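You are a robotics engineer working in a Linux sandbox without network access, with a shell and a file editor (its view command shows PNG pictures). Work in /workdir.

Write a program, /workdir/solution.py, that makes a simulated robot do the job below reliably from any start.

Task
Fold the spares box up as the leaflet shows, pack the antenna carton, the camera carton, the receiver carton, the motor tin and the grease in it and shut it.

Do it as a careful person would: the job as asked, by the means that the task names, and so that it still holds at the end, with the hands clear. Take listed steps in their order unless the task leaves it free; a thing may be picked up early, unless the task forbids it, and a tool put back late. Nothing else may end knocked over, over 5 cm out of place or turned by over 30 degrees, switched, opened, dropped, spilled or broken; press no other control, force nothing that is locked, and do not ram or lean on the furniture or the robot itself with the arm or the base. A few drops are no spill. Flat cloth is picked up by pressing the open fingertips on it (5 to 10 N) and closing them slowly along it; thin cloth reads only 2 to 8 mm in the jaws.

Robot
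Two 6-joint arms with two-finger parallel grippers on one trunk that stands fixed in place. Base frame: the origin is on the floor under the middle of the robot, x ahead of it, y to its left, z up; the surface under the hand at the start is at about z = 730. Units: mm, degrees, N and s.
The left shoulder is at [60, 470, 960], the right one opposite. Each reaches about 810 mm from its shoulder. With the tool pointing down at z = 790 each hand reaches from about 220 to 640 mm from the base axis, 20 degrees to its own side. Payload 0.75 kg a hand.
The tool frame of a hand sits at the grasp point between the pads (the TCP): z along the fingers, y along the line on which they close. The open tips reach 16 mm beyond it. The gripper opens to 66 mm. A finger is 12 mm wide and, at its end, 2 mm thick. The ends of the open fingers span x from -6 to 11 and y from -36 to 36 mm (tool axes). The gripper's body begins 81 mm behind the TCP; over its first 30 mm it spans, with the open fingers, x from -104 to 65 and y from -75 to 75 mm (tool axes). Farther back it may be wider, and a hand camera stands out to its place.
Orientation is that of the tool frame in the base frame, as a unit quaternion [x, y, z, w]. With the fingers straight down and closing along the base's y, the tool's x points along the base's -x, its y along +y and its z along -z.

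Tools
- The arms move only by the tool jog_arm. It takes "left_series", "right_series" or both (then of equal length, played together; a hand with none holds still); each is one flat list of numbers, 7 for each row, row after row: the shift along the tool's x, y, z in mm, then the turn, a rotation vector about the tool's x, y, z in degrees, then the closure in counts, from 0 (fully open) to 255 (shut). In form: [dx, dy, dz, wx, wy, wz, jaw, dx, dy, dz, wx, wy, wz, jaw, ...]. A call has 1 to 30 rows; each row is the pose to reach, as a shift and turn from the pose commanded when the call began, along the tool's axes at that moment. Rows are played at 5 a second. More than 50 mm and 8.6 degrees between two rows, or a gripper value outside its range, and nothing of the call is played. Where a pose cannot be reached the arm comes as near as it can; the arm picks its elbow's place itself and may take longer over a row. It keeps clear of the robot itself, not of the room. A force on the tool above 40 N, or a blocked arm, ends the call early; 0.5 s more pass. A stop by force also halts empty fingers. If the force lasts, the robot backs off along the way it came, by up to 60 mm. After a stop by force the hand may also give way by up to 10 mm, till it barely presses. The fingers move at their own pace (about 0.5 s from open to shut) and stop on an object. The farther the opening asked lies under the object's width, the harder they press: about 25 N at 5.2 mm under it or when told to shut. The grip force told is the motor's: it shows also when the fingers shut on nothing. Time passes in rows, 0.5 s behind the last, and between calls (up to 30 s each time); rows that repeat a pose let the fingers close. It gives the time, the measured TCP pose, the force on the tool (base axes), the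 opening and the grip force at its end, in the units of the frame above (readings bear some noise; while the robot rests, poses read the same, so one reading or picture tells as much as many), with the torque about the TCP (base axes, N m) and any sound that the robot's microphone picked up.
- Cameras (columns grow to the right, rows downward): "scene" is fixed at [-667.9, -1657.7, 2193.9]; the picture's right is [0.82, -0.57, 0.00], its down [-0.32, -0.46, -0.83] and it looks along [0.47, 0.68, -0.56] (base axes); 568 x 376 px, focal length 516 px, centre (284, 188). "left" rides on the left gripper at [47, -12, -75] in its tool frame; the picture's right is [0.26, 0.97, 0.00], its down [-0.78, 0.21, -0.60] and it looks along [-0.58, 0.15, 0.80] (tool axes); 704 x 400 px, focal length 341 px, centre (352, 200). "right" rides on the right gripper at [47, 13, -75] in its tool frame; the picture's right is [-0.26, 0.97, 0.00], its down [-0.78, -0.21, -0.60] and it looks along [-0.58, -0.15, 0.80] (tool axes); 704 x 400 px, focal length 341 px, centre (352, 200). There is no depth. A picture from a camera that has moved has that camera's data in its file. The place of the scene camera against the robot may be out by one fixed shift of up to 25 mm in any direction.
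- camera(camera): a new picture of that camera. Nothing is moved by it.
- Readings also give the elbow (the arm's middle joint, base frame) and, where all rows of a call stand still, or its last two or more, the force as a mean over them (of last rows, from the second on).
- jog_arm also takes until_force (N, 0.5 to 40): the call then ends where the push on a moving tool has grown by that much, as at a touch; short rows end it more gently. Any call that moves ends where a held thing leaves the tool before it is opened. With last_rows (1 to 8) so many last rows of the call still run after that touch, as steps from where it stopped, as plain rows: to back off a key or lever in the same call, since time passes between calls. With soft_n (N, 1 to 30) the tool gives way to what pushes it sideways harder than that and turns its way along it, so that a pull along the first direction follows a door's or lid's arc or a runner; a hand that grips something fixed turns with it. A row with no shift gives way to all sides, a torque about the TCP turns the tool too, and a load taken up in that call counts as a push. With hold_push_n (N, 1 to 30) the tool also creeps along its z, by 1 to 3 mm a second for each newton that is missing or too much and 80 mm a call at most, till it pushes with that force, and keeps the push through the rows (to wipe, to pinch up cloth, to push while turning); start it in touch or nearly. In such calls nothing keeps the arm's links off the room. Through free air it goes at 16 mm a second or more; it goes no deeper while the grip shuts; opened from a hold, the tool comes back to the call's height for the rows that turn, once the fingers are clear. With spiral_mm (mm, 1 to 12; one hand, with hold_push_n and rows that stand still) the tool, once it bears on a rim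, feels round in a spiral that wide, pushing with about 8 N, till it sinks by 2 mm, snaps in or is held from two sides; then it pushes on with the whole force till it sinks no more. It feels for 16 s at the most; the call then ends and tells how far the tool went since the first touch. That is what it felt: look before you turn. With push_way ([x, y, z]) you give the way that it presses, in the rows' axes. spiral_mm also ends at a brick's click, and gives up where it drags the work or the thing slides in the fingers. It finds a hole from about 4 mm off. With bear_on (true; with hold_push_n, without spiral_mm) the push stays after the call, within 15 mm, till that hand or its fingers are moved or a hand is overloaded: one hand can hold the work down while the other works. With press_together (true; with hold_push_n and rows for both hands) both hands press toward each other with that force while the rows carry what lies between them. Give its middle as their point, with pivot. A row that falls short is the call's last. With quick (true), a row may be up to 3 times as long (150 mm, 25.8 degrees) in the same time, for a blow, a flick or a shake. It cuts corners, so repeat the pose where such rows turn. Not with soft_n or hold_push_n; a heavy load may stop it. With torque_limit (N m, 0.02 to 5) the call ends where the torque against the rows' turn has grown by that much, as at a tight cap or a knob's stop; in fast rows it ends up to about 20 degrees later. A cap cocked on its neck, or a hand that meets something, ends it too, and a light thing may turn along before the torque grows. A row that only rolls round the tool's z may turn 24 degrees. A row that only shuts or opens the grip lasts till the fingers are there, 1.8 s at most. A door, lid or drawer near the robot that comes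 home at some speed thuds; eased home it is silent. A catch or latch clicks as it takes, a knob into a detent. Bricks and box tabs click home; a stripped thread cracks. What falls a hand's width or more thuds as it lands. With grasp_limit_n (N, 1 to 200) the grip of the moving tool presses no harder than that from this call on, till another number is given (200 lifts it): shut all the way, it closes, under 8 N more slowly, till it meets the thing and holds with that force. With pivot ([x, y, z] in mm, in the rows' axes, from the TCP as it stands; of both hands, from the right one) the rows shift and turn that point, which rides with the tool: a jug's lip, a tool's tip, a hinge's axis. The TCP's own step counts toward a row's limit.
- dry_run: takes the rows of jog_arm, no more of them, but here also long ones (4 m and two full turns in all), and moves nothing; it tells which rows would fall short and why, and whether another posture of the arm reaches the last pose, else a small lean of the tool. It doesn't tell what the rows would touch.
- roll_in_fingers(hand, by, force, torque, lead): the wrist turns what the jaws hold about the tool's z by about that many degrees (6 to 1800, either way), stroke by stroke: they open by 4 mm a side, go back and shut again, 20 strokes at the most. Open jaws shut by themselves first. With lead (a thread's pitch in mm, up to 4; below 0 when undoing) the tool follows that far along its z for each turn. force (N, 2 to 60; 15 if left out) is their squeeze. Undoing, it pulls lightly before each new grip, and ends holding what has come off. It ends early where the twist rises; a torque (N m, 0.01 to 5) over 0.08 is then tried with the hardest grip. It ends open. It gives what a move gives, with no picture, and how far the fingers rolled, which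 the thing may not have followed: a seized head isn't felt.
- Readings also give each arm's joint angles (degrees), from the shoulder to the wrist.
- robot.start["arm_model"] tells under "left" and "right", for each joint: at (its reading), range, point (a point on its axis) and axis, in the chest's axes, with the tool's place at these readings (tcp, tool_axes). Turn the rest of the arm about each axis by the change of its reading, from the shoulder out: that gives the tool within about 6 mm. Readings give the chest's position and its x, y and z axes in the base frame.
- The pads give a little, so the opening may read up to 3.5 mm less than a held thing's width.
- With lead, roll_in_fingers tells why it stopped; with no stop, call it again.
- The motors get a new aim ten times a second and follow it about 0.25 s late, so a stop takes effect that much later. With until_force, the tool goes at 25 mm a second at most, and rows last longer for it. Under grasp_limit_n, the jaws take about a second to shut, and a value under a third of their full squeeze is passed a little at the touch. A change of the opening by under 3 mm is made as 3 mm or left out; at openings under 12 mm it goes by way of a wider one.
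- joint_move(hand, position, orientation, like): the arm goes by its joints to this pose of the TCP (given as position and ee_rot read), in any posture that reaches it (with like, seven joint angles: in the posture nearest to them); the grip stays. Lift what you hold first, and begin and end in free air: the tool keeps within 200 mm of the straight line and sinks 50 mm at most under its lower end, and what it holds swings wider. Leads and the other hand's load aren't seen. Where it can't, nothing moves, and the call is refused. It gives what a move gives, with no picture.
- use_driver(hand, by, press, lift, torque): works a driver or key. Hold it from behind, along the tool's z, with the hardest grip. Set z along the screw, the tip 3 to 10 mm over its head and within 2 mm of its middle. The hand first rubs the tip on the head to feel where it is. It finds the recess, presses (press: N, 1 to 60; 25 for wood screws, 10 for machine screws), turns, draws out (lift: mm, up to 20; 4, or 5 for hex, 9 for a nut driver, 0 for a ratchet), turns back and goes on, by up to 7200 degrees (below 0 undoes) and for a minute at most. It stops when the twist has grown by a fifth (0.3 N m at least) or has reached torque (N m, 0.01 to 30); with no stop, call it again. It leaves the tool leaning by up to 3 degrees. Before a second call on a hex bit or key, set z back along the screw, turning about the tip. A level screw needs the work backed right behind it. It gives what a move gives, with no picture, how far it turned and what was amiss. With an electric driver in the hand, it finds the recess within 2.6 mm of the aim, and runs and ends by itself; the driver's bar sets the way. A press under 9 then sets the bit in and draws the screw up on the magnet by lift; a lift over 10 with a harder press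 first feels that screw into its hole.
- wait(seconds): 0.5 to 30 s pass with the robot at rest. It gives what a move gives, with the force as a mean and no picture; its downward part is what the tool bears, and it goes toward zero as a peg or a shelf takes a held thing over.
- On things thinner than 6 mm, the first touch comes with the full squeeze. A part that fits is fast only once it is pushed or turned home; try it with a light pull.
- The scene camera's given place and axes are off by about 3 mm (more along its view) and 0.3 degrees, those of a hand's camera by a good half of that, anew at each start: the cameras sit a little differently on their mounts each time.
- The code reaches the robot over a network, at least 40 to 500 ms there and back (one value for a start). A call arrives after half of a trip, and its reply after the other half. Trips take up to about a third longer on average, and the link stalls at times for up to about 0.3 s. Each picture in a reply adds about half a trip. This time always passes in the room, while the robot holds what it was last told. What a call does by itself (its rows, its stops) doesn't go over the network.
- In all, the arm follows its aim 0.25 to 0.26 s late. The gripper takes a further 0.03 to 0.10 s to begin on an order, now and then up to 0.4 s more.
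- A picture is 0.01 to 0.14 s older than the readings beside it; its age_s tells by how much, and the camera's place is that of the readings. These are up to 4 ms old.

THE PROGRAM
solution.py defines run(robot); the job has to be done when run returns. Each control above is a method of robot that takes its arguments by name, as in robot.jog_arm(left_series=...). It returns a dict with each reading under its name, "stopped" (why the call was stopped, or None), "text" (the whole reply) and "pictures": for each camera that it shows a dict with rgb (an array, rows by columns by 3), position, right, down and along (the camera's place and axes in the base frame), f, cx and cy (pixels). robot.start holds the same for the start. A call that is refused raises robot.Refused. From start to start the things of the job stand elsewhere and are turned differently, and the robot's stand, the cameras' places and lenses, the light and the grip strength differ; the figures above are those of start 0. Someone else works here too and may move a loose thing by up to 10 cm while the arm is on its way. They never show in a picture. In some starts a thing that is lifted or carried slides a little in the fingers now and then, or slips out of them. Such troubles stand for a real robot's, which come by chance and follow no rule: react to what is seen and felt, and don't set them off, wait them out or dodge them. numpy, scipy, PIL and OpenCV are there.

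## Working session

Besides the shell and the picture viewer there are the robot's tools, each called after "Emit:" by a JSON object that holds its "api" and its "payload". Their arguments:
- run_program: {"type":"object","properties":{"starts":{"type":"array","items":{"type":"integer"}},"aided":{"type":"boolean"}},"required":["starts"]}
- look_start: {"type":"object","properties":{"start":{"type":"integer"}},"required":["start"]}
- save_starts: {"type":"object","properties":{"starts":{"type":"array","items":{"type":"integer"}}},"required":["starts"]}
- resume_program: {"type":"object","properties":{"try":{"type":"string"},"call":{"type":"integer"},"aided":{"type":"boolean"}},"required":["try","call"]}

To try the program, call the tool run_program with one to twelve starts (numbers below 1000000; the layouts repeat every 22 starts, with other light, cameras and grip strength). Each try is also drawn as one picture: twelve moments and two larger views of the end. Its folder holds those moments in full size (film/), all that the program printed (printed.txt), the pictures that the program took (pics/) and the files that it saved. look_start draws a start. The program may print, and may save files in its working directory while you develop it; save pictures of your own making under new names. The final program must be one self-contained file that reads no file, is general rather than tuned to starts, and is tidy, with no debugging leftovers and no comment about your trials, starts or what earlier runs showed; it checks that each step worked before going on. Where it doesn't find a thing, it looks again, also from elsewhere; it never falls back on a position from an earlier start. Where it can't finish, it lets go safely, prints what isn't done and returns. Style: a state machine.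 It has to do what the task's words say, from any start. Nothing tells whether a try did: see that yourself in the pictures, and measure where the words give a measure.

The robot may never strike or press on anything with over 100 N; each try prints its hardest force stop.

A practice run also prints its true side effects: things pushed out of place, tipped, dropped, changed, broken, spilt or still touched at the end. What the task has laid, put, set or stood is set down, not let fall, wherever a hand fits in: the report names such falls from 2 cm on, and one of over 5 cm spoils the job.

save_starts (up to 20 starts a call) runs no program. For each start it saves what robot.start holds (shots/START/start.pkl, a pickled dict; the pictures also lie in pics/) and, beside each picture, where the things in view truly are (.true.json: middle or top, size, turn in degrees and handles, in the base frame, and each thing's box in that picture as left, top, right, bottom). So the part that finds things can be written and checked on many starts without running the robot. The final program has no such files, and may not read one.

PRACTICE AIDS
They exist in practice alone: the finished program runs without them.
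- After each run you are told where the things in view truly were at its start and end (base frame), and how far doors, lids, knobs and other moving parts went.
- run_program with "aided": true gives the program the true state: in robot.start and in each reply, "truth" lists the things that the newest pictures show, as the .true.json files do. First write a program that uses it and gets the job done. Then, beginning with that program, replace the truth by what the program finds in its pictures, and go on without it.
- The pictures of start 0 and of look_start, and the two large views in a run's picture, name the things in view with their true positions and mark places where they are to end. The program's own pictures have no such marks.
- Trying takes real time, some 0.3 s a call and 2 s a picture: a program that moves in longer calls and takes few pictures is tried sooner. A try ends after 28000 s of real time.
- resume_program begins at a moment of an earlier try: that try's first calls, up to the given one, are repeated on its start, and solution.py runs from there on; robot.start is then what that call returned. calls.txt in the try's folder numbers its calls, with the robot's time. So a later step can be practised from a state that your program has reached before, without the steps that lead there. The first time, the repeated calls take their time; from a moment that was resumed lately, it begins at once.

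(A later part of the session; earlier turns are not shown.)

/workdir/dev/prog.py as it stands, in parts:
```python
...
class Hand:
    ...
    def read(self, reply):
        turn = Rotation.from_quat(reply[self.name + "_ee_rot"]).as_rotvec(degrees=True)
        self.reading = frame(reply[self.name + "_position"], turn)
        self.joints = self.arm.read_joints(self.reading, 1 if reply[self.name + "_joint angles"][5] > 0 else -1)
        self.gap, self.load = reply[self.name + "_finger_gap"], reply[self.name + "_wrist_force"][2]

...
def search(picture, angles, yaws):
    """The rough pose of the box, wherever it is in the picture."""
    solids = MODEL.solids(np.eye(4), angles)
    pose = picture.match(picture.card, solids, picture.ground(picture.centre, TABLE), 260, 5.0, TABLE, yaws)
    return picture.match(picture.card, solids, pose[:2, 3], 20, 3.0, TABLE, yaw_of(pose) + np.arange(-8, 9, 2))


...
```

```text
truly, parts that move: spares box left back ear turns from 90 (shut) to 0 (open) degrees: 0 at the start, -78.8 to 172.1 on the way, 89.4 at the end; spares box left side turns from 90 (shut) to 0 (open) degrees: 0 at the start, -0.1 to 161.5 on the way, 89.8 at the end; spares box left lid wing turns from 90 (shut) to 0 (open) degrees: 0 at the start, 0 to 172 on the way, 98.9 at the end; spares box right front ear turns from 90 (shut) to 0 (open) degrees: -0 at the start, -78.8 to 151.8 on the way, 89.6 at the end; spares box right side turns from 90 (shut) to 0 (open) degrees: 0 at the start, 0 to 161.6 on the way, 89.8 at the end; spares box right back ear turns from 90 (shut) to 0 (open) degrees: 0 at the start, -78.9 to 172.1 on the way, 90.1 at the end; spares box left front ear turns from 90 (shut) to 0 (open) degrees: -0 at the start, -78.8 to 150.2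 on the way, 89.6 at the end; spares box back wall turns from 90 (shut) to 0 (open) degrees: -0 at the start, -0.2 to 90.8 on the way, 87.4 at the end
#556 The box is folded, packed and shut.
DONE t=1211 CAL1 CLE3 SID3 EAR7 HEM4 FLA2 WIN5 PAC6 SHU3

start 145: the program ran to its end; ended at 1315 s after 598 calls; force stops 0; side effects: none; picture: runs/073_start145/film.png
truly, at the start (base frame, mm): spares box middle [369.0, 60.0, 731.0], turned -78.0 degrees; antenna carton middle [406.0, -144.0, 740.0], turned -11.0 degrees; spares box inside top [371.0, 60.0, 733.0], turned -78.0 degrees; camera carton middle [626.0, 300.0, 740.0], turned -178.0 degrees; receiver carton middle [427.0, 270.0, 739.0], turned 29.0 degrees; motor tin middle [581.0, -152.0, 741.0], turned 175.0 degrees; grease middle [481.0, -224.0, 740.0], turned -106.0 degrees; spares box right front ear middle [306.0, -64.0, 731.0], turned to -0.0 degrees (shut 90.0, open 0.0); spares box right side middle [391.0, -47.0, 731.0], turned to 0.0 degrees (shut 90.0, open 0.0); spares box front wall middle [286.0, 43.0, 731.0], turned to -0.0 degrees (shut 90.0, open 0.0); spares box right back ear middle [473.0, -29.0, 731.0], turned to 0.0 degrees (shut 90.0, open 0.0); spares box wall top middle [261.0, 37.0, 731.0], turned to -0.0 degrees (shut 90.0, open 0.0); spares box left side middle [347.0, 167.0, 731.0], turned to 0.0 degrees (shut 90.0, open 0.0); spares box inner wall middle [236.0, 32.0, 731.0], turned to -0.0 degrees (shut 90.0, open 0.0); spares box left front ear middle [262.0, 149.0, 731.0], turned to -0.0 degrees (shut 90.0, open 0.0); spares box left back ear middle [429.0, 184.0, 731.0], turned to 0.0 degrees (shut 90.0, open 0.0)
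truly, at the end (base frame, mm): spares box middle [328.0, -35.0, 731.0], turned 0.0 degrees; spares box inside top [328.0, -33.0, 733.0], turned 0.0 degrees; race tray middle [368.0, -380.0, 742.0], turned -90.0 degrees; spares box wall top middle [327.0, -94.0, 776.0], turned to 94.0 degrees (shut 90.0, open 0.0); spares box front wall middle [327.0, -97.0, 754.0], turned to 89.4 degrees (shut 90.0, open 0.0); spares box inner wall middle [327.0, -90.0, 754.0], turned to 85.1 degrees (shut 90.0, open 0.0); spares box left front ear middle [269.0, -93.0, 754.0], turned to 89.6 degrees (shut 90.0, open 0.0); spares box lid flap middle [327.0, -85.0, 752.0], turned to 83.9 degrees (shut 90.0, open 0.0); spares box lid middle [328.0, -28.0, 773.0], turned to 95.6 degrees (shut 90.0, open 0.0); spares box back wall middle [328.0, 28.0, 754.0], turned to 87.4 degrees (shut 90.0, open 0.0); spares box left back ear middle [267.0, 24.0, 754.0], turned to 89.4 degrees (shut 90.0, open 0.0); spares box left side middle [241.0, -35.0, 754.0], turned to 89.9 degrees (shut 90.0, open 0.0); spares box left lid wing middle [248.0, -29.0, 757.0], turned to 99.4 degrees (shut 90.0, open 0.0); spares box right side middle [414.0, -35.0, 754.0], turned to 89.8 degrees (shut 90.0, open 0.0); spares box right lid wing middle [407.0, -30.0, 757.0], turned to 98.8 degrees (shut 90.0, open 0.0)
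truly, parts that move: spares box right front ear turns from 90 (shut) to 0 (open) degrees: -0 at the start, -78.9 to 149.4 on the way, 89.6 at the end; spares box right side turns from 90 (shut) to 0 (open) degrees: 0 at the start, 0 to 161.7 on the way, 89.8 at the end; spares box front wall turns from 90 (shut) to 0 (open) degrees: -0 at the start, -0 to 90.6 on the way, 89.4 at the end; spares box right back ear turns from 90 (shut) to 0 (open) degrees: 0 at the start, -78.9 to 172 on the way, 90.1 at the end; spares box wall top turns from 90 (shut) to 0 (open) degrees: -0 at the start, -2.6 to 97.6 on the way, 94 at the end; spares box left side turns from 90 (shut) to 0 (open) degrees: 0 at the start, -0.1 to 161.2 on the way, 89.9 at the end; spares box inner wall turns from 90 (shut) to 0 (open) degrees: -0 at the start, -2 to 107.5 on the way, 85.1 at the end; spares box left front ear turns from 90 (shut) to 0 (open) degrees: -0 at the start, -78.9 to 151.9 on the way, 89.6 at the end
#597 The box is folded, packed and shut.
DONE t=1315 CAL1 CLE6 SID3 EAR7 HEM5 FLA2 WIN5 PAC6 SHU3

start 146: the program ran to its end; ended at 1353 s after 633 calls; force stops 0; side effects: none; picture: runs/073_start146/film.png
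truly, at the start (base frame, mm): spares box middle [269.0, 57.0, 731.0], turned -116.0 degrees; antenna carton middle [449.0, -204.0, 740.0], turned -82.0 degrees; spares box inside top [271.0, 56.0, 733.0], turned -116.0 degrees; camera carton middle [434.0, 212.0, 740.0], turned 83.0 degrees; receiver carton middle [527.0, 282.0, 739.0], turned -81.0 degrees; motor tin middle [250.0, -190.0, 741.0], turned -3.0 degrees; grease middle [546.0, -160.0, 740.0], turned -121.0 degrees; spares box left side middle [317.0, 155.0, 731.0], turned to 0.0 degrees (shut 90.0, open 0.0); spares box right lid wing middle [374.0, -105.0, 731.0], turned to 0.0 degrees (shut 90.0, open 0.0); spares box right back ear middle [296.0, -78.0, 731.0], turned to 0.0 degrees (shut 90.0, open 0.0); spares box left back ear middle [392.0, 117.0, 731.0], turned to 0.0 degrees (shut 90.0, open 0.0); spares box left front ear middle [240.0, 193.0, 731.0], turned to -0.0 degrees (shut 90.0, open 0.0); spares box back wall middle [345.0, 19.0, 731.0], turned to -0.0 degrees (shut 90.0, open 0.0); spares box front wall middle [194.0, 94.0, 731.0], turned to -0.0 degrees (shut 90.0, open 0.0); spares box lid middle [416.0, -15.0, 731.0], turned to -0.0 degrees (shut 90.0, open 0.0); spares box right side middle [221.0, -41.0, 731.0], turned to 0.0 degrees (shut 90.0, open 0.0)
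truly, at the end (base frame, mm): spares box middle [318.0, -36.0, 731.0], turned 1.0 degrees; spares box inside top [318.0, -34.0, 733.0], turned 1.0 degrees; race tray middle [268.0, -380.0, 742.0], turned -90.0 degrees; spares box wall top middle [319.0, -95.0, 776.0], turned to 93.7 degrees (shut 90.0, open 0.0); spares box front wall middle [319.0, -98.0, 754.0], turned to 89.4 degrees (shut 90.0, open 0.0); spares box inner wall middle [319.0, -91.0, 754.0], turned to 85.4 degrees (shut 90.0, open 0.0); spares box lid flap middle [319.0, -86.0, 754.0], turned to 84.7 degrees (shut 90.0, open 0.0); spares box left front ear middle [261.0, -96.0, 754.0], turned to 89.6 degrees (shut 90.0, open 0.0); spares box lid middle [318.0, -29.0, 774.0], turned to 94.9 degrees (shut 90.0, open 0.0); spares box back wall middle [316.0, 26.0, 754.0], turned to 87.5 degrees (shut 90.0, open 0.0); spares box right side middle [404.0, -34.0, 754.0], turned to 89.8 degrees (shut 90.0, open 0.0); spares box right lid wing middle [397.0, -29.0, 758.0], turned to 99.5 degrees (shut 90.0, open 0.0); spares box left side middle [231.0, -38.0, 754.0], turned to 89.8 degrees (shut 90.0, open 0.0); spares box left lid wing middle [238.0, -33.0, 758.0], turned to 99.5 degrees (shut 90.0, open 0.0); spares box left back ear middle [255.0, 21.0, 754.0], turned to 90.0 degrees (shut 90.0, open 0.0); box leaflet middle [731.0, 144.0, 863.0], turned -91.0 degrees
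truly, parts that move: spares box left side turns from 90 (shut) to 0 (open) degrees: 0 at the start, 0 to 161.5 on the way, 89.8 at the end; spares box right lid wing turns from 90 (shut) to 0 (open) degrees: 0 at the start, 0 to 172 on the way, 99.5 at the end; spares box right back ear turns from 90 (shut) to 0 (open) degrees: 0 at the start, -78.8 to 172 on the way, 90 at the end; spares box left back ear turns from 90 (shut) to 0 (open) degrees: 0 at the start, -78.9 to 172.1 on the way, 90 at the end; spares box left front ear turns from 90 (shut) to 0 (open) degrees: -0 at the start, -78.9 to 154.3 on the way, 89.6 at the end; spares box back wall turns from 90 (shut) to 0 (open) degrees: -0 at the start, -0.2 to 90.8 on the way, 87.5 at the end; spares box front wall turns from 90 (shut) to 0 (open) degrees: -0 at the start, -0 to 90.6 on the way, 89.4 at the end; spares box lid turns from 90 (shut) to 0 (open) degrees: -0 at the start, -0.2 to 94.9 on the way, 94.9 at the end
#632 The box is folded, packed and shut.
DONE t=1353 CAL1 CLE5 SID3 EAR7 HEM6 FLA4 WIN4 PAC7 SHU3

start 149: the program ran to its end; ended at 1353 s after 636 calls; force stops 0; side effects: none; picture: runs/073_start149/film.png
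truly, at the start (base frame, mm): spares box middle [323.0, 7.0, 731.0], turned -64.0 degrees; antenna carton middle [512.0, -113.0, 740.0], turned -71.0 degrees; spares box inside top [325.0, 8.0, 733.0], turned -64.0 degrees; camera carton middle [566.0, 207.0, 740.0], turned 159.0 degrees; receiver carton middle [354.0, 393.0, 739.0], turned -93.0 degrees; motor tin middle [466.0, -237.0, 741.0], turned -106.0 degrees; grease middle [598.0, -232.0, 740.0], turned 60.0 degrees; spares box right front ear middle [292.0, -129.0, 731.0], turned to -0.0 degrees (shut 90.0, open 0.0); spares box right side middle [371.0, -91.0, 731.0], turned to 0.0 degrees (shut 90.0, open 0.0); spares box left back ear middle [352.0, 141.0, 731.0], turned to 0.0 degrees (shut 90.0, open 0.0); spares box left lid wing middle [430.0, 168.0, 731.0], turned to 0.0 degrees (shut 90.0, open 0.0); spares box front wall middle [247.0, -29.0, 731.0], turned to -0.0 degrees (shut 90.0, open 0.0); spares box wall top middle [224.0, -41.0, 731.0], turned to -0.0 degrees (shut 90.0, open 0.0); spares box inner wall middle [201.0, -52.0, 731.0], turned to -0.0 degrees (shut 90.0, open 0.0); spares box right back ear middle [446.0, -55.0, 731.0], turned to 0.0 degrees (shut 90.0, open 0.0); spares box left side middle [276.0, 105.0, 731.0], turned to 0.0 degrees (shut 90.0, open 0.0)
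truly, at the end (base frame, mm): spares box middle [328.0, -36.0, 731.0], turned 1.0 degrees; spares box inside top [328.0, -35.0, 733.0], turned 1.0 degrees; race tray middle [318.0, -380.0, 742.0], turned -90.0 degrees; spares box wall top middle [329.0, -95.0, 777.0], turned to 85.7 degrees (shut 90.0, open 0.0); spares box front wall middle [329.0, -98.0, 754.0], turned to 89.4 degrees (shut 90.0, open 0.0); spares box inner wall middle [329.0, -91.0, 755.0], turned to 93.4 degrees (shut 90.0, open 0.0); spares box lid flap middle [329.0, -87.0, 757.0], turned to 86.4 degrees (shut 90.0, open 0.0); spares box left front ear middle [271.0, -95.0, 754.0], turned to 89.6 degrees (shut 90.0, open 0.0); spares box lid middle [328.0, -29.0, 776.0], turned to 93.2 degrees (shut 90.0, open 0.0); spares box back wall middle [328.0, 26.0, 754.0], turned to 87.3 degrees (shut 90.0, open 0.0); spares box left lid wing middle [249.0, -33.0, 760.0], turned to 98.5 degrees (shut 90.0, open 0.0); spares box left side middle [242.0, -37.0, 754.0], turned to 90.0 degrees (shut 90.0, open 0.0); spares box right lid wing middle [408.0, -31.0, 760.0], turned to 99.3 degrees (shut 90.0, open 0.0); spares box right side middle [415.0, -36.0, 754.0], turned to 89.7 degrees (shut 90.0, open 0.0); spares box left back ear middle [267.0, 21.0, 754.0], turned to 89.6 degrees (shut 90.0, open 0.0)
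truly, parts that move: spares box right front ear turns from 90 (shut) to 0 (open) degrees: -0 at the start, -78.9 to 152 on the way, 89.6 at the end; spares box right side turns from 90 (shut) to 0 (open) degrees: 0 at the start, 0 to 161.6 on the way, 89.7 at the end; spares box left back ear turns from 90 (shut) to 0 (open) degrees: 0 at the start, -78.9 to 172 on the way, 89.6 at the end; spares box left lid wing turns from 90 (shut) to 0 (open) degrees: 0 at the start, 0 to 172 on the way, 98.5 at the end; spares box front wall turns from 90 (shut) to 0 (open) degrees: -0 at the start, -0 to 90.6 on the way, 89.4 at the end; spares box wall top turns from 90 (shut) to 0 (open) degrees: -0 at the start, -0.3 to 97.5 on the way, 85.7 at the end; spares box inner wall turns from 90 (shut) to 0 (open) degrees: -0 at the start, -1.5 to 110.6 on the way, 93.4 at the end; spares box right back ear turns from 90 (shut) to 0 (open) degrees: 0 at the start, -78.9 to 172 on the way, 92.4 at the end
#635 The box is folded, packed and shut.
DONE t=1353 CAL1 CLE5 SID5 EAR7 HEM6 FLA2 WIN5 PAC6 SHU3

start 150: the program ran to its end; ended at 1203 s after 588 calls; force stops 0; side effects: none; picture: runs/073_start150/film.png
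truly, at the start (base frame, mm): spares box middle [316.0, 154.0, 731.0], turned -86.0 degrees; antenna carton middle [452.0, -204.0, 740.0], turned -176.0 degrees; spares box inside top [317.0, 154.0, 733.0], turned -86.0 degrees; camera carton middle [270.0, 346.0, 740.0], turned -121.0 degrees; receiver carton middle [507.0, 327.0, 739.0], turned -60.0 degrees; motor tin middle [564.0, -41.0, 741.0], turned 93.0 degrees; grease middle [385.0, -56.0, 740.0], turned -153.0 degrees; spares box left back ear middle [392.0, 268.0, 731.0], turned to 0.0 degrees (shut 90.0, open 0.0); spares box left lid wing middle [475.0, 263.0, 731.0], turned to 0.0 degrees (shut 90.0, open 0.0); spares box left side middle [308.0, 263.0, 731.0], turned to 0.0 degrees (shut 90.0, open 0.0); spares box right side middle [323.0, 45.0, 731.0], turned to 0.0 degrees (shut 90.0, open 0.0); spares box back wall middle [400.0, 160.0, 731.0], turned to -0.0 degrees (shut 90.0, open 0.0); spares box right back ear middle [406.0, 51.0, 731.0], turned to 0.0 degrees (shut 90.0, open 0.0); spares box lid middle [479.0, 165.0, 731.0], turned to -0.0 degrees (shut 90.0, open 0.0); spares box right front ear middle [236.0, 40.0, 731.0], turned to -0.0 degrees (shut 90.0, open 0.0); spares box lid flap middle [553.0, 170.0, 731.0], turned to 0.0 degrees (shut 90.0, open 0.0)
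truly, at the end (base frame, mm): spares box middle [332.0, -30.0, 731.0], turned -1.0 degrees; spares box inside top [333.0, -28.0, 733.0], turned -1.0 degrees; race tray middle [268.0, -330.0, 742.0], turned -90.0 degrees; spares box wall top middle [332.0, -89.0, 776.0], turned to 93.9 degrees (shut 90.0, open 0.0); spares box front wall middle [332.0, -92.0, 754.0], turned to 89.4 degrees (shut 90.0, open 0.0); spares box inner wall middle [332.0, -85.0, 754.0], turned to 85.1 degrees (shut 90.0, open 0.0); spares box lid flap middle [332.0, -80.0, 754.0], turned to 84.9 degrees (shut 90.0, open 0.0); spares box left front ear middle [274.0, -88.0, 754.0], turned to 89.6 degrees (shut 90.0, open 0.0); spares box lid middle [333.0, -23.0, 774.0], turned to 94.7 degrees (shut 90.0, open 0.0); spares box back wall middle [333.0, 33.0, 754.0], turned to 87.4 degrees (shut 90.0, open 0.0); spares box left back ear middle [272.0, 29.0, 754.0], turned to 89.5 degrees (shut 90.0, open 0.0); spares box right side middle [419.0, -31.0, 754.0], turned to 89.8 degrees (shut 90.0, open 0.0); spares box right lid wing middle [412.0, -26.0, 758.0], turned to 98.1 degrees (shut 90.0, open 0.0); spares box left side middle [246.0, -29.0, 754.0], turned to 89.8 degrees (shut 90.0, open 0.0); spares box left lid wing middle [253.0, -24.0, 758.0], turned to 98.6 degrees (shut 90.0, open 0.0); box leaflet middle [714.0, 91.0, 863.0], turned -88.0 degrees
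truly, parts that move: spares box left back ear turns from 90 (shut) to 0 (open) degrees: 0 at the start, -78.9 to 172 on the way, 89.5 at the end; spares box left lid wing turns from 90 (shut) to 0 (open) degrees: 0 at the start, 0 to 172 on the way, 98.6 at the end; spares box left side turns from 90 (shut) to 0 (open) degrees: 0 at the start, 0 to 161.3 on the way, 89.8 at the end; spares box right side turns from 90 (shut) to 0 (open) degrees: 0 at the start, -0.1 to 161.7 on the way, 89.8 at the end; spares box back wall turns from 90 (shut) to 0 (open) degrees: -0 at the start, -0.3 to 90.7 on the way, 87.4 at the end; spares box right back ear turns from 90 (shut) to 0 (open) degrees: 0 at the start, -78.9 to 172.1 on the way, 90 at the end; spares box lid turns from 90 (shut) to 0 (open) degrees: -0 at the start, -0.2 to 94.7 on the way, 94.7 at the end; spares box right front ear turns from 90 (shut) to 0 (open) degrees: -0 at the start, -78.9 to 150.2 on the way, 89.6 at the end
#587 The box is folded, packed and shut.
DONE t=1203 CAL1 CLE5 SID3 EAR7 HEM4 FLA4 WIN6 PAC6 SHU3

start 151: the program ran to its end; ended at 1352 s after 631 calls; force stops 0; side effects: none; picture: runs/073_start151/film.png
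truly, at the start (base frame, mm): spares box middle [326.0, 54.0, 731.0], turned -91.0 degrees; antenna carton middle [598.0, -90.0, 740.0], turned -66.0 degrees; spares box inside top [328.0, 54.0, 733.0], turned -91.0 degrees; camera carton middle [560.0, 242.0, 740.0], turned 8.0 degrees; receiver carton middle [599.0, 350.0, 739.0], turned -111.0 degrees; motor tin middle [402.0, -124.0, 741.0], turned 3.0 degrees; grease middle [403.0, -221.0, 740.0], turned 28.0 degrees; spares box right side middle [323.0, -55.0, 731.0], turned to 0.0 degrees (shut 90.0, open 0.0); spares box right back ear middle [407.0, -57.0, 731.0], turned to 0.0 degrees (shut 90.0, open 0.0); spares box right front ear middle [237.0, -53.0, 731.0], turned to -0.0 degrees (shut 90.0, open 0.0); spares box left side middle [329.0, 163.0, 731.0], turned to 0.0 degrees (shut 90.0, open 0.0); spares box right lid wing middle [490.0, -48.0, 731.0], turned to 0.0 degrees (shut 90.0, open 0.0); spares box left front ear middle [242.0, 165.0, 731.0], turned to -0.0 degrees (shut 90.0, open 0.0); spares box back wall middle [410.0, 52.0, 731.0], turned to -0.0 degrees (shut 90.0, open 0.0); spares box left back ear middle [412.0, 161.0, 731.0], turned to 0.0 degrees (shut 90.0, open 0.0); spares box front wall middle [242.0, 56.0, 731.0], turned to -0.0 degrees (shut 90.0, open 0.0)
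truly, at the end (base frame, mm): spares box middle [329.0, -38.0, 731.0], turned 0.0 degrees; spares box inside top [329.0, -36.0, 733.0], turned 0.0 degrees; race tray middle [318.0, -380.0, 742.0], turned -90.0 degrees; spares box wall top middle [329.0, -97.0, 776.0], turned to 93.8 degrees (shut 90.0, open 0.0); spares box front wall middle [329.0, -100.0, 754.0], turned to 89.4 degrees (shut 90.0, open 0.0); spares box inner wall middle [329.0, -93.0, 754.0], turned to 85.3 degrees (shut 90.0, open 0.0); spares box left front ear middle [271.0, -96.0, 754.0], turned to 89.6 degrees (shut 90.0, open 0.0); spares box lid flap middle [329.0, -88.0, 752.0], turned to 83.9 degrees (shut 90.0, open 0.0); spares box lid middle [329.0, -31.0, 773.0], turned to 95.6 degrees (shut 90.0, open 0.0); spares box left side middle [243.0, -38.0, 754.0], turned to 89.8 degrees (shut 90.0, open 0.0); spares box left lid wing middle [250.0, -33.0, 757.0], turned to 99.2 degrees (shut 90.0, open 0.0); spares box right side middle [416.0, -38.0, 754.0], turned to 89.9 degrees (shut 90.0, open 0.0); spares box back wall middle [329.0, 25.0, 754.0], turned to 87.5 degrees (shut 90.0, open 0.0); spares box right lid wing middle [409.0, -33.0, 757.0], turned to 98.7 degrees (shut 90.0, open 0.0); spares box left back ear middle [268.0, 20.0, 754.0], turned to 89.4 degrees (shut 90.0, open 0.0)
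truly, parts that move: spares box right side turns from 90 (shut) to 0 (open) degrees: 0 at the start, 0 to 161.4 on the way, 89.9 at the end; spares box right back ear turns from 90 (shut) to 0 (open) degrees: 0 at the start, -78.8 to 172 on the way, 90.1 at the end; spares box right front ear turns from 90 (shut) to 0 (open) degrees: -0 at the start, -78.8 to 150 on the way, 89.6 at the end; spares box left side turns from 90 (shut) to 0 (open) degrees: 0 at the start, 0 to 161.6 on the way, 89.8 at the end; spares box right lid wing turns from 90 (shut) to 0 (open) degrees: 0 at the start, 0 to 172 on the way, 98.7 at the end; spares box left front ear turns from 90 (shut) to 0 (open) degrees: -0 at the start, -78.9 to 150.4 on the way, 89.6 at the end; spares box back wall turns from 90 (shut) to 0 (open) degrees: -0 at the start, -0.1 to 90.9 on the way, 87.5 at the end; spares box left back ear turns from 90 (shut) to 0 (open) degrees: 0 at the start, -78.9 to 172.1 on the way, 89.4 at the end
#630 The box is folded, packed and shut.
DONE t=1352 CAL1 CLE4 SID3 EAR7 HEM8 FLA2 WIN4 PAC9 SHU3

start 152: the program ran to its end; ended at 1137 s after 545 calls; force stops 0; side effects: none; picture: runs/073_start152/film.png
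truly, at the start (base frame, mm): spares box middle [334.0, 172.0, 731.0], turned -101.0 degrees; antenna carton middle [447.0, -136.0, 740.0], turned -61.0 degrees; spares box inside top [336.0, 171.0, 733.0], turned -101.0 degrees; camera carton middle [430.0, 358.0, 740.0], turned 39.0 degrees; receiver carton middle [442.0, 437.0, 739.0], turned -97.0 degrees; motor tin middle [422.0, -36.0, 741.0], turned -137.0 degrees; grease middle [564.0, 24.0, 740.0], turned -149.0 degrees; spares box right back ear middle [396.0, 49.0, 731.0], turned to 0.0 degrees (shut 90.0, open 0.0); spares box right side middle [314.0, 65.0, 731.0], turned to 0.0 degrees (shut 90.0, open 0.0); spares box right lid wing middle [479.0, 44.0, 731.0], turned to 0.0 degrees (shut 90.0, open 0.0); spares box right front ear middle [229.0, 81.0, 731.0], turned to -0.0 degrees (shut 90.0, open 0.0); spares box back wall middle [417.0, 156.0, 731.0], turned to -0.0 degrees (shut 90.0, open 0.0); spares box lid middle [495.0, 141.0, 731.0], turned to -0.0 degrees (shut 90.0, open 0.0); spares box front wall middle [251.0, 188.0, 731.0], turned to -0.0 degrees (shut 90.0, open 0.0); spares box wall top middle [226.0, 192.0, 731.0], turned to -0.0 degrees (shut 90.0, open 0.0); spares box lid flap middle [568.0, 127.0, 731.0], turned to 0.0 degrees (shut 90.0, open 0.0)
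truly, at the end (base frame, mm): spares box middle [328.0, -33.0, 731.0], turned -1.0 degrees; spares box inside top [328.0, -31.0, 733.0], turned -1.0 degrees; race tray middle [268.0, -280.0, 742.0], turned -90.0 degrees; spares box wall top middle [327.0, -92.0, 776.0], turned to 91.7 degrees (shut 90.0, open 0.0); spares box front wall middle [327.0, -95.0, 754.0], turned to 89.4 degrees (shut 90.0, open 0.0); spares box inner wall middle [327.0, -88.0, 754.0], turned to 87.4 degrees (shut 90.0, open 0.0); spares box left front ear middle [269.0, -91.0, 754.0], turned to 89.6 degrees (shut 90.0, open 0.0); spares box lid flap middle [327.0, -83.0, 753.0], turned to 84.4 degrees (shut 90.0, open 0.0); spares box lid middle [328.0, -26.0, 774.0], turned to 95.2 degrees (shut 90.0, open 0.0); spares box back wall middle [329.0, 30.0, 754.0], turned to 87.4 degrees (shut 90.0, open 0.0); spares box left back ear middle [268.0, 26.0, 754.0], turned to 89.4 degrees (shut 90.0, open 0.0); spares box right side middle [414.0, -34.0, 754.0], turned to 89.7 degrees (shut 90.0, open 0.0); spares box left side middle [241.0, -32.0, 754.0], turned to 89.9 degrees (shut 90.0, open 0.0); spares box left lid wing middle [248.0, -27.0, 757.0], turned to 98.1 degrees (shut 90.0, open 0.0); box leaflet middle [703.0, 152.0, 863.0], turned -90.0 degrees
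truly, parts that move: spares box right back ear turns from 90 (shut) to 0 (open) degrees: 0 at the start, -78.8 to 172 on the way, 91 at the end; spares box right side turns from 90 (shut) to 0 (open) degrees: 0 at the start, -0.1 to 161.4 on the way, 89.7 at the end; spares box right lid wing turns from 90 (shut) to 0 (open) degrees: 0 at the start, 0 to 172 on the way, 98 at the end; spares box right front ear turns from 90 (shut) to 0 (open) degrees: -0 at the start, -78.9 to 149.1 on the way, 89.6 at the end; spares box back wall turns from 90 (shut) to 0 (open) degrees: -0 at the start, -0.1 to 90.7 on the way, 87.4 at the end; spares box lid turns from 90 (shut) to 0 (open) degrees: -0 at the start, -0.1 to 95.2 on the way, 95.2 at the end; spares box front wall turns from 90 (shut) to 0 (open) degrees: -0 at the start, -0 to 90.5 on the way, 89.4 at the end; spares box wall top turns from 90 (shut) to 0 (open) degrees: -0 at the start, -0.6 to 97.5 on the way, 91.7 at the end
#544 The box is folded, packed and shut.
DONE t=1137 CAL1 CLE4 SID3 EAR7 HEM4 FLA2 WIN3 PAC6 SHU3

start 153: the program ran to its end; ended at 1396 s after 656 calls; force stops 0; side effects: none; picture: runs/073_start153/film.png
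truly, at the start (base frame, mm): spares box middle [351.0, 19.0, 731.0], turned -54.0 degrees; antenna carton middle [472.0, -127.0, 740.0], turned 12.0 degrees; spares box inside top [352.0, 20.0, 733.0], turned -54.0 degrees; camera carton middle [559.0, 357.0, 740.0], turned -95.0 degrees; receiver carton middle [359.0, 266.0, 739.0], turned 121.0 degrees; motor tin middle [423.0, -209.0, 741.0], turned -160.0 degrees; grease middle [557.0, -120.0, 740.0], turned -84.0 degrees; spares box left back ear middle [356.0, 156.0, 731.0], turned to 0.0 degrees (shut 90.0, open 0.0); spares box left lid wing middle [429.0, 195.0, 731.0], turned to 0.0 degrees (shut 90.0, open 0.0); spares box right front ear middle [344.0, -120.0, 731.0], turned to -0.0 degrees (shut 90.0, open 0.0); spares box front wall middle [283.0, -30.0, 731.0], turned to -0.0 degrees (shut 90.0, open 0.0); spares box wall top middle [261.0, -45.0, 731.0], turned to -0.0 degrees (shut 90.0, open 0.0); spares box right side middle [415.0, -70.0, 731.0], turned to 0.0 degrees (shut 90.0, open 0.0); spares box left side middle [288.0, 108.0, 731.0], turned to 0.0 degrees (shut 90.0, open 0.0); spares box inner wall middle [241.0, -60.0, 731.0], turned to 0.0 degrees (shut 90.0, open 0.0); spares box back wall middle [420.0, 68.0, 731.0], turned to -0.0 degrees (shut 90.0, open 0.0)
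truly, at the end (base frame, mm): spares box middle [320.0, -35.0, 731.0], turned 0.0 degrees; spares box inside top [320.0, -33.0, 733.0], turned 0.0 degrees; race tray middle [268.0, -330.0, 742.0], turned -90.0 degrees; spares box wall top middle [320.0, -93.0, 777.0], turned to 80.3 degrees (shut 90.0, open 0.0); spares box front wall middle [320.0, -97.0, 754.0], turned to 89.4 degrees (shut 90.0, open 0.0); spares box inner wall middle [320.0, -90.0, 755.0], turned to 98.7 degrees (shut 90.0, open 0.0); spares box left front ear middle [262.0, -94.0, 754.0], turned to 89.6 degrees (shut 90.0, open 0.0); spares box lid flap middle [320.0, -85.0, 752.0], turned to 83.9 degrees (shut 90.0, open 0.0); spares box lid middle [320.0, -28.0, 773.0], turned to 95.7 degrees (shut 90.0, open 0.0); spares box back wall middle [320.0, 28.0, 754.0], turned to 87.5 degrees (shut 90.0, open 0.0); spares box left back ear middle [259.0, 23.0, 754.0], turned to 89.4 degrees (shut 90.0, open 0.0); spares box left side middle [233.0, -35.0, 754.0], turned to 89.9 degrees (shut 90.0, open 0.0); spares box left lid wing middle [241.0, -30.0, 757.0], turned to 99.4 degrees (shut 90.0, open 0.0); spares box right side middle [407.0, -35.0, 754.0], turned to 89.8 degrees (shut 90.0, open 0.0); spares box right lid wing middle [399.0, -29.0, 757.0], turned to 99.3 degrees (shut 90.0, open 0.0); box leaflet middle [720.0, 120.0, 863.0], turned -87.0 degrees
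truly, parts that move: spares box left back ear turns from 90 (shut) to 0 (open) degrees: 0 at the start, -78.9 to 172 on the way, 89.4 at the end; spares box left lid wing turns from 90 (shut) to 0 (open) degrees: 0 at the start, 0 to 172 on the way, 99.4 at the end; spares box right front ear turns from 90 (shut) to 0 (open) degrees: -0 at the start, -78.9 to 152.6 on the way, 89.6 at the end; spares box front wall turns from 90 (shut) to 0 (open) degrees: -0 at the start, -0 to 90.6 on the way, 89.4 at the end; spares box wall top turns from 90 (shut) to 0 (open) degrees: -0 at the start, -0.5 to 94.2 on the way, 80.3 at the end; spares box right side turns from 90 (shut) to 0 (open) degrees: 0 at the start, 0 to 161.7 on the way, 89.8 at the end; spares box left side turns from 90 (shut) to 0 (open) degrees: 0 at the start, 0 to 161.9 on the way, 89.9 at the end; spares box inner wall turns from 90 (shut) to 0 (open) degrees: 0 at the start, -0.5 to 111.6 on the way, 98.7 at the end
#655 The box is folded, packed and shut.
DONE t=1396 CAL1 CLE5 SID3 EAR7 HEM5 FLA4 WIN6 PAC6 SHU3

start 120: the program ran to its end; ended at 1258 s after 622 calls; force stops 0; side effects: none; picture: runs/073_start120/film.png
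truly, at the start (base frame, mm): spares box middle [303.0, 109.0, 731.0], turned -120.0 degrees; antenna carton middle [401.0, -105.0, 740.0], turned 174.0 degrees; spares box inside top [305.0, 108.0, 733.0], turned -120.0 degrees; camera carton middle [306.0, 357.0, 740.0], turned -132.0 degrees; receiver carton middle [488.0, 314.0, 739.0], turned -126.0 degrees; motor tin middle [377.0, -277.0, 741.0], turned -135.0 degrees; grease middle [373.0, -159.0, 740.0], turned 82.0 degrees; spares box right lid wing middle [397.0, -60.0, 731.0], turned to 0.0 degrees (shut 90.0, open 0.0); spares box right back ear middle [321.0, -27.0, 731.0], turned to 0.0 degrees (shut 90.0, open 0.0); spares box right side middle [248.0, 15.0, 731.0], turned to 0.0 degrees (shut 90.0, open 0.0); spares box lid middle [444.0, 27.0, 731.0], turned to -0.0 degrees (shut 90.0, open 0.0); spares box back wall middle [376.0, 67.0, 731.0], turned to -0.0 degrees (shut 90.0, open 0.0); spares box lid flap middle [509.0, -11.0, 731.0], turned to 0.0 degrees (shut 90.0, open 0.0); spares box left side middle [358.0, 203.0, 731.0], turned to 0.0 degrees (shut 90.0, open 0.0); spares box left front ear middle [283.0, 247.0, 731.0], turned to -0.0 degrees (shut 90.0, open 0.0); spares box left back ear middle [430.0, 161.0, 731.0], turned to 0.0 degrees (shut 90.0, open 0.0)
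truly, at the end (base frame, mm): spares box middle [328.0, -35.0, 731.0], turned 1.0 degrees; spares box inside top [328.0, -33.0, 733.0], turned 1.0 degrees; race tray middle [268.0, -380.0, 742.0], turned -90.0 degrees; spares box wall top middle [329.0, -94.0, 776.0], turned to 94.1 degrees (shut 90.0, open 0.0); spares box front wall middle [329.0, -97.0, 754.0], turned to 89.4 degrees (shut 90.0, open 0.0); spares box inner wall middle [329.0, -90.0, 754.0], turned to 85.0 degrees (shut 90.0, open 0.0); spares box lid flap middle [329.0, -85.0, 753.0], turned to 84.4 degrees (shut 90.0, open 0.0); spares box left front ear middle [271.0, -94.0, 754.0], turned to 89.6 degrees (shut 90.0, open 0.0); spares box lid middle [328.0, -28.0, 774.0], turned to 95.1 degrees (shut 90.0, open 0.0); spares box back wall middle [328.0, 27.0, 754.0], turned to 87.4 degrees (shut 90.0, open 0.0); spares box right side middle [415.0, -34.0, 754.0], turned to 89.8 degrees (shut 90.0, open 0.0); spares box right lid wing middle [408.0, -29.0, 758.0], turned to 98.8 degrees (shut 90.0, open 0.0); spares box left side middle [242.0, -36.0, 754.0], turned to 89.8 degrees (shut 90.0, open 0.0); spares box left lid wing middle [249.0, -31.0, 758.0], turned to 98.6 degrees (shut 90.0, open 0.0); spares box left back ear middle [266.0, 23.0, 754.0], turned to 89.4 degrees (shut 90.0, open 0.0)
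truly, parts that move: spares box right lid wing turns from 90 (shut) to 0 (open) degrees: 0 at the start, 0 to 172 on the way, 98.8 at the end; spares box right back ear turns from 90 (shut) to 0 (open) degrees: 0 at the start, -78.8 to 172 on the way, 89.5 at the end; spares box right side turns from 90 (shut) to 0 (open) degrees: 0 at the start, 0 to 161.5 on the way, 89.8 at the end; spares box lid turns from 90 (shut) to 0 (open) degrees: -0 at the start, -0.2 to 95.1 on the way, 95.1 at the end; spares box back wall turns from 90 (shut) to 0 (open) degrees: -0 at the start, -0.2 to 90.6 on the way, 87.4 at the end; spares box lid flap turns from 90 (shut) to 0 (open) degrees: 0 at the start, 0 to 128.6 on the way, 84.4 at the end; spares box left side turns from 90 (shut) to 0 (open) degrees: 0 at the start, 0 to 161.4 on the way, 89.8 at the end; spares box left front ear turns from 90 (shut) to 0 (open) degrees: -0 at the start, -78.9 to 149.9 on the way, 89.6 at the end
#513 Trouble while trying to pack the spares: the camera carton is not well in the fingers
#621 The box is folded, packed and shut.
DONE t=1258 CAL1 CLE3 SID4 EAR7 HEM6 FLA4 WIN5 PAC8 SHU3

start 126: the program ran to its end; ended at 1395 s after 662 calls; force stops 0; side effects: none; picture: runs/073_start126/film.png
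truly, at the start (base frame, mm): spares box middle [317.0, 111.0, 731.0], turned -63.0 degrees; antenna carton middle [315.0, -122.0, 740.0], turned 173.0 degrees; spares box inside top [319.0, 112.0, 733.0], turned -63.0 degrees; camera carton middle [395.0, 364.0, 740.0], turned -138.0 degrees; receiver carton middle [579.0, 342.0, 739.0], turned -69.0 degrees; motor tin middle [468.0, -199.0, 741.0], turned 141.0 degrees; grease middle [419.0, -50.0, 740.0], turned -117.0 degrees; spares box right front ear middle [290.0, -26.0, 731.0], turned to -0.0 degrees (shut 90.0, open 0.0); spares box right side middle [367.0, 13.0, 731.0], turned to 0.0 degrees (shut 90.0, open 0.0); spares box left lid wing middle [421.0, 274.0, 731.0], turned to 0.0 degrees (shut 90.0, open 0.0); spares box right back ear middle [441.0, 52.0, 731.0], turned to 0.0 degrees (shut 90.0, open 0.0); spares box front wall middle [242.0, 73.0, 731.0], turned to -0.0 degrees (shut 90.0, open 0.0); spares box wall top middle [219.0, 61.0, 731.0], turned to -0.0 degrees (shut 90.0, open 0.0); spares box left back ear middle [343.0, 246.0, 731.0], turned to 0.0 degrees (shut 90.0, open 0.0); spares box inner wall middle [197.0, 49.0, 731.0], turned to -0.0 degrees (shut 90.0, open 0.0); spares box lid flap middle [529.0, 219.0, 731.0], turned to 0.0 degrees (shut 90.0, open 0.0)
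truly, at the end (base frame, mm): spares box middle [333.0, -45.0, 731.0], turned -1.0 degrees; spares box inside top [333.0, -44.0, 733.0], turned -1.0 degrees; race tray middle [318.0, -330.0, 742.0], turned -90.0 degrees; spares box wall top middle [332.0, -104.0, 777.0], turned to 84.1 degrees (shut 90.0, open 0.0); spares box front wall middle [332.0, -107.0, 754.0], turned to 89.4 degrees (shut 90.0, open 0.0); spares box inner wall middle [332.0, -100.0, 755.0], turned to 94.9 degrees (shut 90.0, open 0.0); spares box lid flap middle [332.0, -96.0, 756.0], turned to 86.1 degrees (shut 90.0, open 0.0); spares box left front ear middle [274.0, -103.0, 754.0], turned to 89.6 degrees (shut 90.0, open 0.0); spares box lid middle [333.0, -38.0, 776.0], turned to 93.5 degrees (shut 90.0, open 0.0); spares box left lid wing middle [254.0, -40.0, 759.0], turned to 99.0 degrees (shut 90.0, open 0.0); spares box right lid wing middle [413.0, -42.0, 759.0], turned to 99.3 degrees (shut 90.0, open 0.0); spares box left side middle [247.0, -44.0, 754.0], turned to 89.7 degrees (shut 90.0, open 0.0); spares box right side middle [420.0, -47.0, 754.0], turned to 89.7 degrees (shut 90.0, open 0.0); spares box back wall middle [334.0, 17.0, 754.0], turned to 87.4 degrees (shut 90.0, open 0.0); spares box left back ear middle [273.0, 14.0, 754.0], turned to 90.6 degrees (shut 90.0, open 0.0)
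truly, parts that move: spares box right front ear turns from 90 (shut) to 0 (open) degrees: -0 at the start, -78.9 to 149.4 on the way, 89.6 at the end; spares box right side turns from 90 (shut) to 0 (open) degrees: 0 at the start, -0.1 to 161.7 on the way, 89.7 at the end; spares box left lid wing turns from 90 (shut) to 0 (open) degrees: 0 at the start, 0 to 172 on the way, 99 at the end; spares box right back ear turns from 90 (shut) to 0 (open) degrees: 0 at the start, -78.9 to 172 on the way, 93.8 at the end; spares box front wall turns from 90 (shut) to 0 (open) degrees: -0 at the start, -0 to 90.7 on the way, 89.4 at the end; spares box wall top turns from 90 (shut) to 0 (open) degrees: -0 at the start, -0 to 97.6 on the way, 84.1 at the end; spares box left back ear turns from 90 (shut) to 0 (open) degrees: 0 at the start, -78.9 to 172 on the way, 90.6 at the end; spares box inner wall turns from 90 (shut) to 0 (open) degrees: -0 at the start, -2.2 to 109.3 on the way, 94.9 at the end
#661 The box is folded, packed and shut.
DONE t=1395 CAL1 CLE4 SID3 EAR7 HEM5 FLA4 WIN5 PAC9 SHU3
```

```bash
cd /workdir; for r in 153 149 126 132; do echo "--- $r"; grep -E "lock_hem \||HEARD|STOPPED" runs/073_start$r/trace.txt | cut -c1-150; done; echo; for r in 132 135 152; do echo "--- $r"; grep -oE "^ *#[0-9]+ [0-9]+s [a-z_/]+|[LR]W=[0-9-]+" runs/073_start$r/trace.txt | awk '/#/{l=$0;next}{print l, $0}' | tail -22 | tr '\n' ';'; echo; done
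```

```text
--- 153
#361 803s lock_hem/insist/insist |R e=[0.3 -4.1 1.0] F=[-1 -1 2] g=13.2 STOPPED stopped in row 2 (right hand): the held thing left the tool; the comma
#380 829s lock_hem |R e=[-0.7 -1.9 -3.9] F=[-1 -0 -6] g=24.4 IW=104
#381 831s lock_hem |R e=[-0.5 -3.3 -3.0] F=[-0 -0 2] g=0.0
#382 834s lock_hem |R e=[-0.4 -2.8 -3.0] F=[-0 -0 -5] g=0.0 HEARD click, click WT=80 IW=99
--- 149
#368 809s lock_hem/insist/insist |R e=[1.0 -0.9 1.9] F=[-0 -2 0] g=29.6 STOPPED stopped in row 4 (right hand): the held thing left the tool; the comma
#386 832s lock_hem/insist/insist |R e=[-1.7 1.7 -1.9] F=[-3 -4 2] g=8.7 HEARD click, click FW=90 WT=80 IW=101
#389 838s lock_hem |R e=[0.4 -1.5 -2.1] F=[0 0 -5] g=24.3 IW=100
#390 840s lock_hem |R e=[-0.6 -2.5 -2.0] F=[-0 1 3] g=0.0
#391 843s lock_hem |R e=[-0.8 -2.0 -1.6] F=[0 -0 -5] g=0.0
--- 126
#316 705s lock_hem/insist/insist |R e=[2.0 -4.5 2.4] F=[-1 -1 0] g=14.4 STOPPED stopped in row 2 (right hand): the held thing left the tool; the comma
#335 731s lock_hem |R e=[-0.3 -3.2 -2.0] F=[0 1 -5] g=23.4 IW=101
#336 732s lock_hem |R e=[1.0 -2.8 -2.0] F=[1 1 3] g=0.0
#337 736s lock_hem |R e=[-0.2 -3.6 -4.0] F=[0 -0 -5] g=0.0 HEARD click, click WT=84 IW=95
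--- 132
#309 706s lock_hem/insist/insist |R e=[2.4 -2.3 3.0] F=[3 1 -5] g=8.9 HEARD click, click WT=80 IW=100
#310 708s lock_hem |R e=[0.3 1.3 1.7] F=[0 0 -5] g=24.0 FW=90 IW=99
#311 709s lock_hem |R e=[1.3 0.4 1.7] F=[-0 0 2] g=0.0
#312 712s lock_hem |R e=[-0.4 2.0 3.0] F=[1 2 -5] g=0.0 WT=92 IW=88

--- 132
#377 846s wing/pry/push_on LW=23;#380 856s wing/sweep LW=151;#381 857s sweep/press/press LW=155;#382 858s sweep/press/press LW=158;#383 859s sweep/press/press LW=164;#384 860s sweep/press/press LW=169;#385 861s sweep/press/press LW=172;#388 867s wing/sweep LW=100;#408 906s wing/pry/push_on RW=64;#409 908s wing/pry/push_on RW=30;#413 915s pry/press/press RW=18;#414 916s pry/press/press RW=15;#416 919s wing/pry/push_on RW=40;#417 921s wing/pry/push_on RW=23;#421 931s wing/sweep RW=151;#422 932s sweep/press/press RW=152;#423 933s sweep/press/press RW=156;#424 934s sweep/press/press RW=160;#425 935s sweep/press/press RW=165;#426 936s sweep/press/press RW=169;#427 937s sweep/press/press RW=172;#429 942s wing/sweep RW=98;
--- 135
#382 850s sweep/press/press LW=155;#383 850s sweep/press/press LW=159;#384 851s sweep/press/press LW=163;#385 852s sweep/press/press LW=168;#386 853s sweep/press/press LW=171;#387 854s sweep/press/press LW=172;#389 859s wing/sweep LW=100;#407 898s wing/pry/push_on RW=63;#408 900s wing/pry/push_on RW=29;#411 906s pry/go/go RW=27;#412 907s pry/go/go RW=26;#414 909s pry/press/press RW=24;#415 910s pry/press/press RW=17;#417 913s wing/pry/push_on RW=44;#418 915s wing/pry/push_on RW=24;#422 926s wing/sweep RW=152;#423 928s sweep/press/press RW=156;#424 928s sweep/press/press RW=159;#425 929s sweep/press/press RW=164;#426 930s sweep/press/press RW=169;#427 931s sweep/press/press RW=172;#430 937s wing/sweep RW=100;
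--- 152
#375 802s wing/pry/push_on LW=39;#376 804s wing/pry/push_on LW=15;#380 814s wing/sweep LW=150;#381 815s sweep/press/press LW=154;#382 816s sweep/press/press LW=158;#383 817s sweep/press/press LW=163;#384 818s sweep/press/press LW=168;#385 818s sweep/press/press LW=172;#388 824s wing/sweep LW=99;#405 858s wing/pry/push_on RW=53;#406 860s wing/pry/push_on RW=23;#409 869s wing/sweep RW=151;#410 870s sweep/press/press RW=154;#411 871s sweep/press/press RW=159;#412 872s sweep/press/press RW=162;#413 873s sweep/press/press RW=168;#414 874s sweep/press/press RW=172;#417 879s wing/sweep RW=99;
```

```bash
cd /workdir && cat > /tmp/h.py <<'E'
import re,glob
for run in sorted(glob.glob('/workdir/runs/07[23]_start*')):
    L=open(run+'/trace.txt').read().splitlines(); box=None; wt=None; ref=None; out=[]; w=[]
    for i,l in enumerate(L):
        m=re.search(r'box=\[(\S+) (\S+) ',l)
        if m: box=float(m[2])
        m=re.search(r' WT=(\d+)( |$)',l)
        if m: wt=int(m[1])
        if 'roll_hem/go' in l: ref=box
        if re.search(r'lock_hem \|',l) and 'lock_hem |' not in L[i+1]:
            e=re.search(r'e=\[(\S+) (\S+) (\S+)\]',L[i-1]); out.append(f"ey={e[2]} ez={e[3]} dbox={box-ref:.0f} WT={wt}")
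    cur={}; 
    for i,l in enumerate(L):
        for m in re.finditer(r' ([LR]W)=(\d+)',l): cur[m[1]]=int(m[2]); last=m[1]
        if 'wing/sweep |' in l and 'sweep/press' in L[i+1] and i+5<len(L):
            seq=[]; c=cur[last]
            for k in range(1,6):
                m=re.search(r' '+last+r'=(\d+)',L[i+k]); c=int(m[1]) if m and 'press' in L[i+k] else c; seq.append(c)
            w.append(seq[2:4])
    print(run[-12:],out,w)
E
python /tmp/h.py
```

```text
072_start111 ['ey=0.7 ez=-0.3 dbox=0 WT=95'] [[164, 169], [160, 164]]
072_start114 ['ey=1.7 ez=2.4 dbox=-1 WT=94'] [[165, 169], [162, 165]]
072_start115 ['ey=0.4 ez=0.3 dbox=0 WT=94'] [[164, 169], [162, 168]]
072_start116 ['ey=0.9 ez=0.4 dbox=0 WT=95'] [[162, 166], [164, 169]]
072_start117 ['ey=0.6 ez=-0.7 dbox=-2 WT=95'] [[163, 168], [163, 170]]
072_start118 ['ey=0.3 ez=-2.6 dbox=0 WT=95'] [[165, 168], [164, 168]]
072_start119 ['ey=-4.1 ez=-2.7 dbox=-1 WT=93'] [[164, 170], [162, 166]]
072_start120 ['ey=5.2 ez=9.8 dbox=8 WT=79'] [[166, 172], [167, 172]]
072_start121 ['ey=2.8 ez=8.1 dbox=4 WT=86'] [[166, 168], [164, 168]]
072_start122 ['ey=-0.7 ez=1.0 dbox=0 WT=95'] [[165, 170], [163, 166]]
072_start125 ['ey=4.7 ez=10.4 dbox=6 WT=79'] [[163, 169], [166, 171]]
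072_start126 ['ey=-0.1 ez=-1.5 dbox=0 WT=94'] [[165, 170], [100, 100], [100, 100], [1, 1], [1, 1], [1, 1], [1, 1], [1, 1], [165, 170]]
073_start120 ['ey=-0.6 ez=-3.9 dbox=0 WT=94'] [[164, 168], [164, 169]]
073_start126 ['ey=-2.8 ez=-2.0 dbox=2 WT=84'] [[163, 169], [164, 168]]
073_start132 ['ey=0.4 ez=1.7 dbox=0 WT=92'] [[164, 169], [160, 165]]
073_start134 ['ey=-0.4 ez=-2.1 dbox=0 WT=95'] [[164, 168], [164, 169]]
073_start135 ['ey=-0.2 ez=-0.7 dbox=0 WT=94'] [[163, 168], [164, 169]]
073_start145 ['ey=-1.1 ez=-0.1 dbox=-2 WT=94'] [[164, 169], [164, 168]]
073_start146 ['ey=0.4 ez=1.1 dbox=0 WT=95'] [[167, 172], [167, 171]]
073_start149 ['ey=-2.5 ez=-2.0 dbox=2 WT=80'] [[162, 167], [166, 171]]
073_start150 ['ey=-0.8 ez=-2.3 dbox=2 WT=95'] [[165, 169], [164, 169]]
073_start151 ['ey=0.6 ez=-0.5 dbox=-1 WT=94'] [[167, 172], [165, 170]]
073_start152 ['ey=0.9 ez=0.3 dbox=0 WT=93'] [[163, 168], [162, 168]]
073_start153 ['ey=-3.3 ez=-3.0 dbox=3 WT=80'] [[164, 167], [164, 170]]
```

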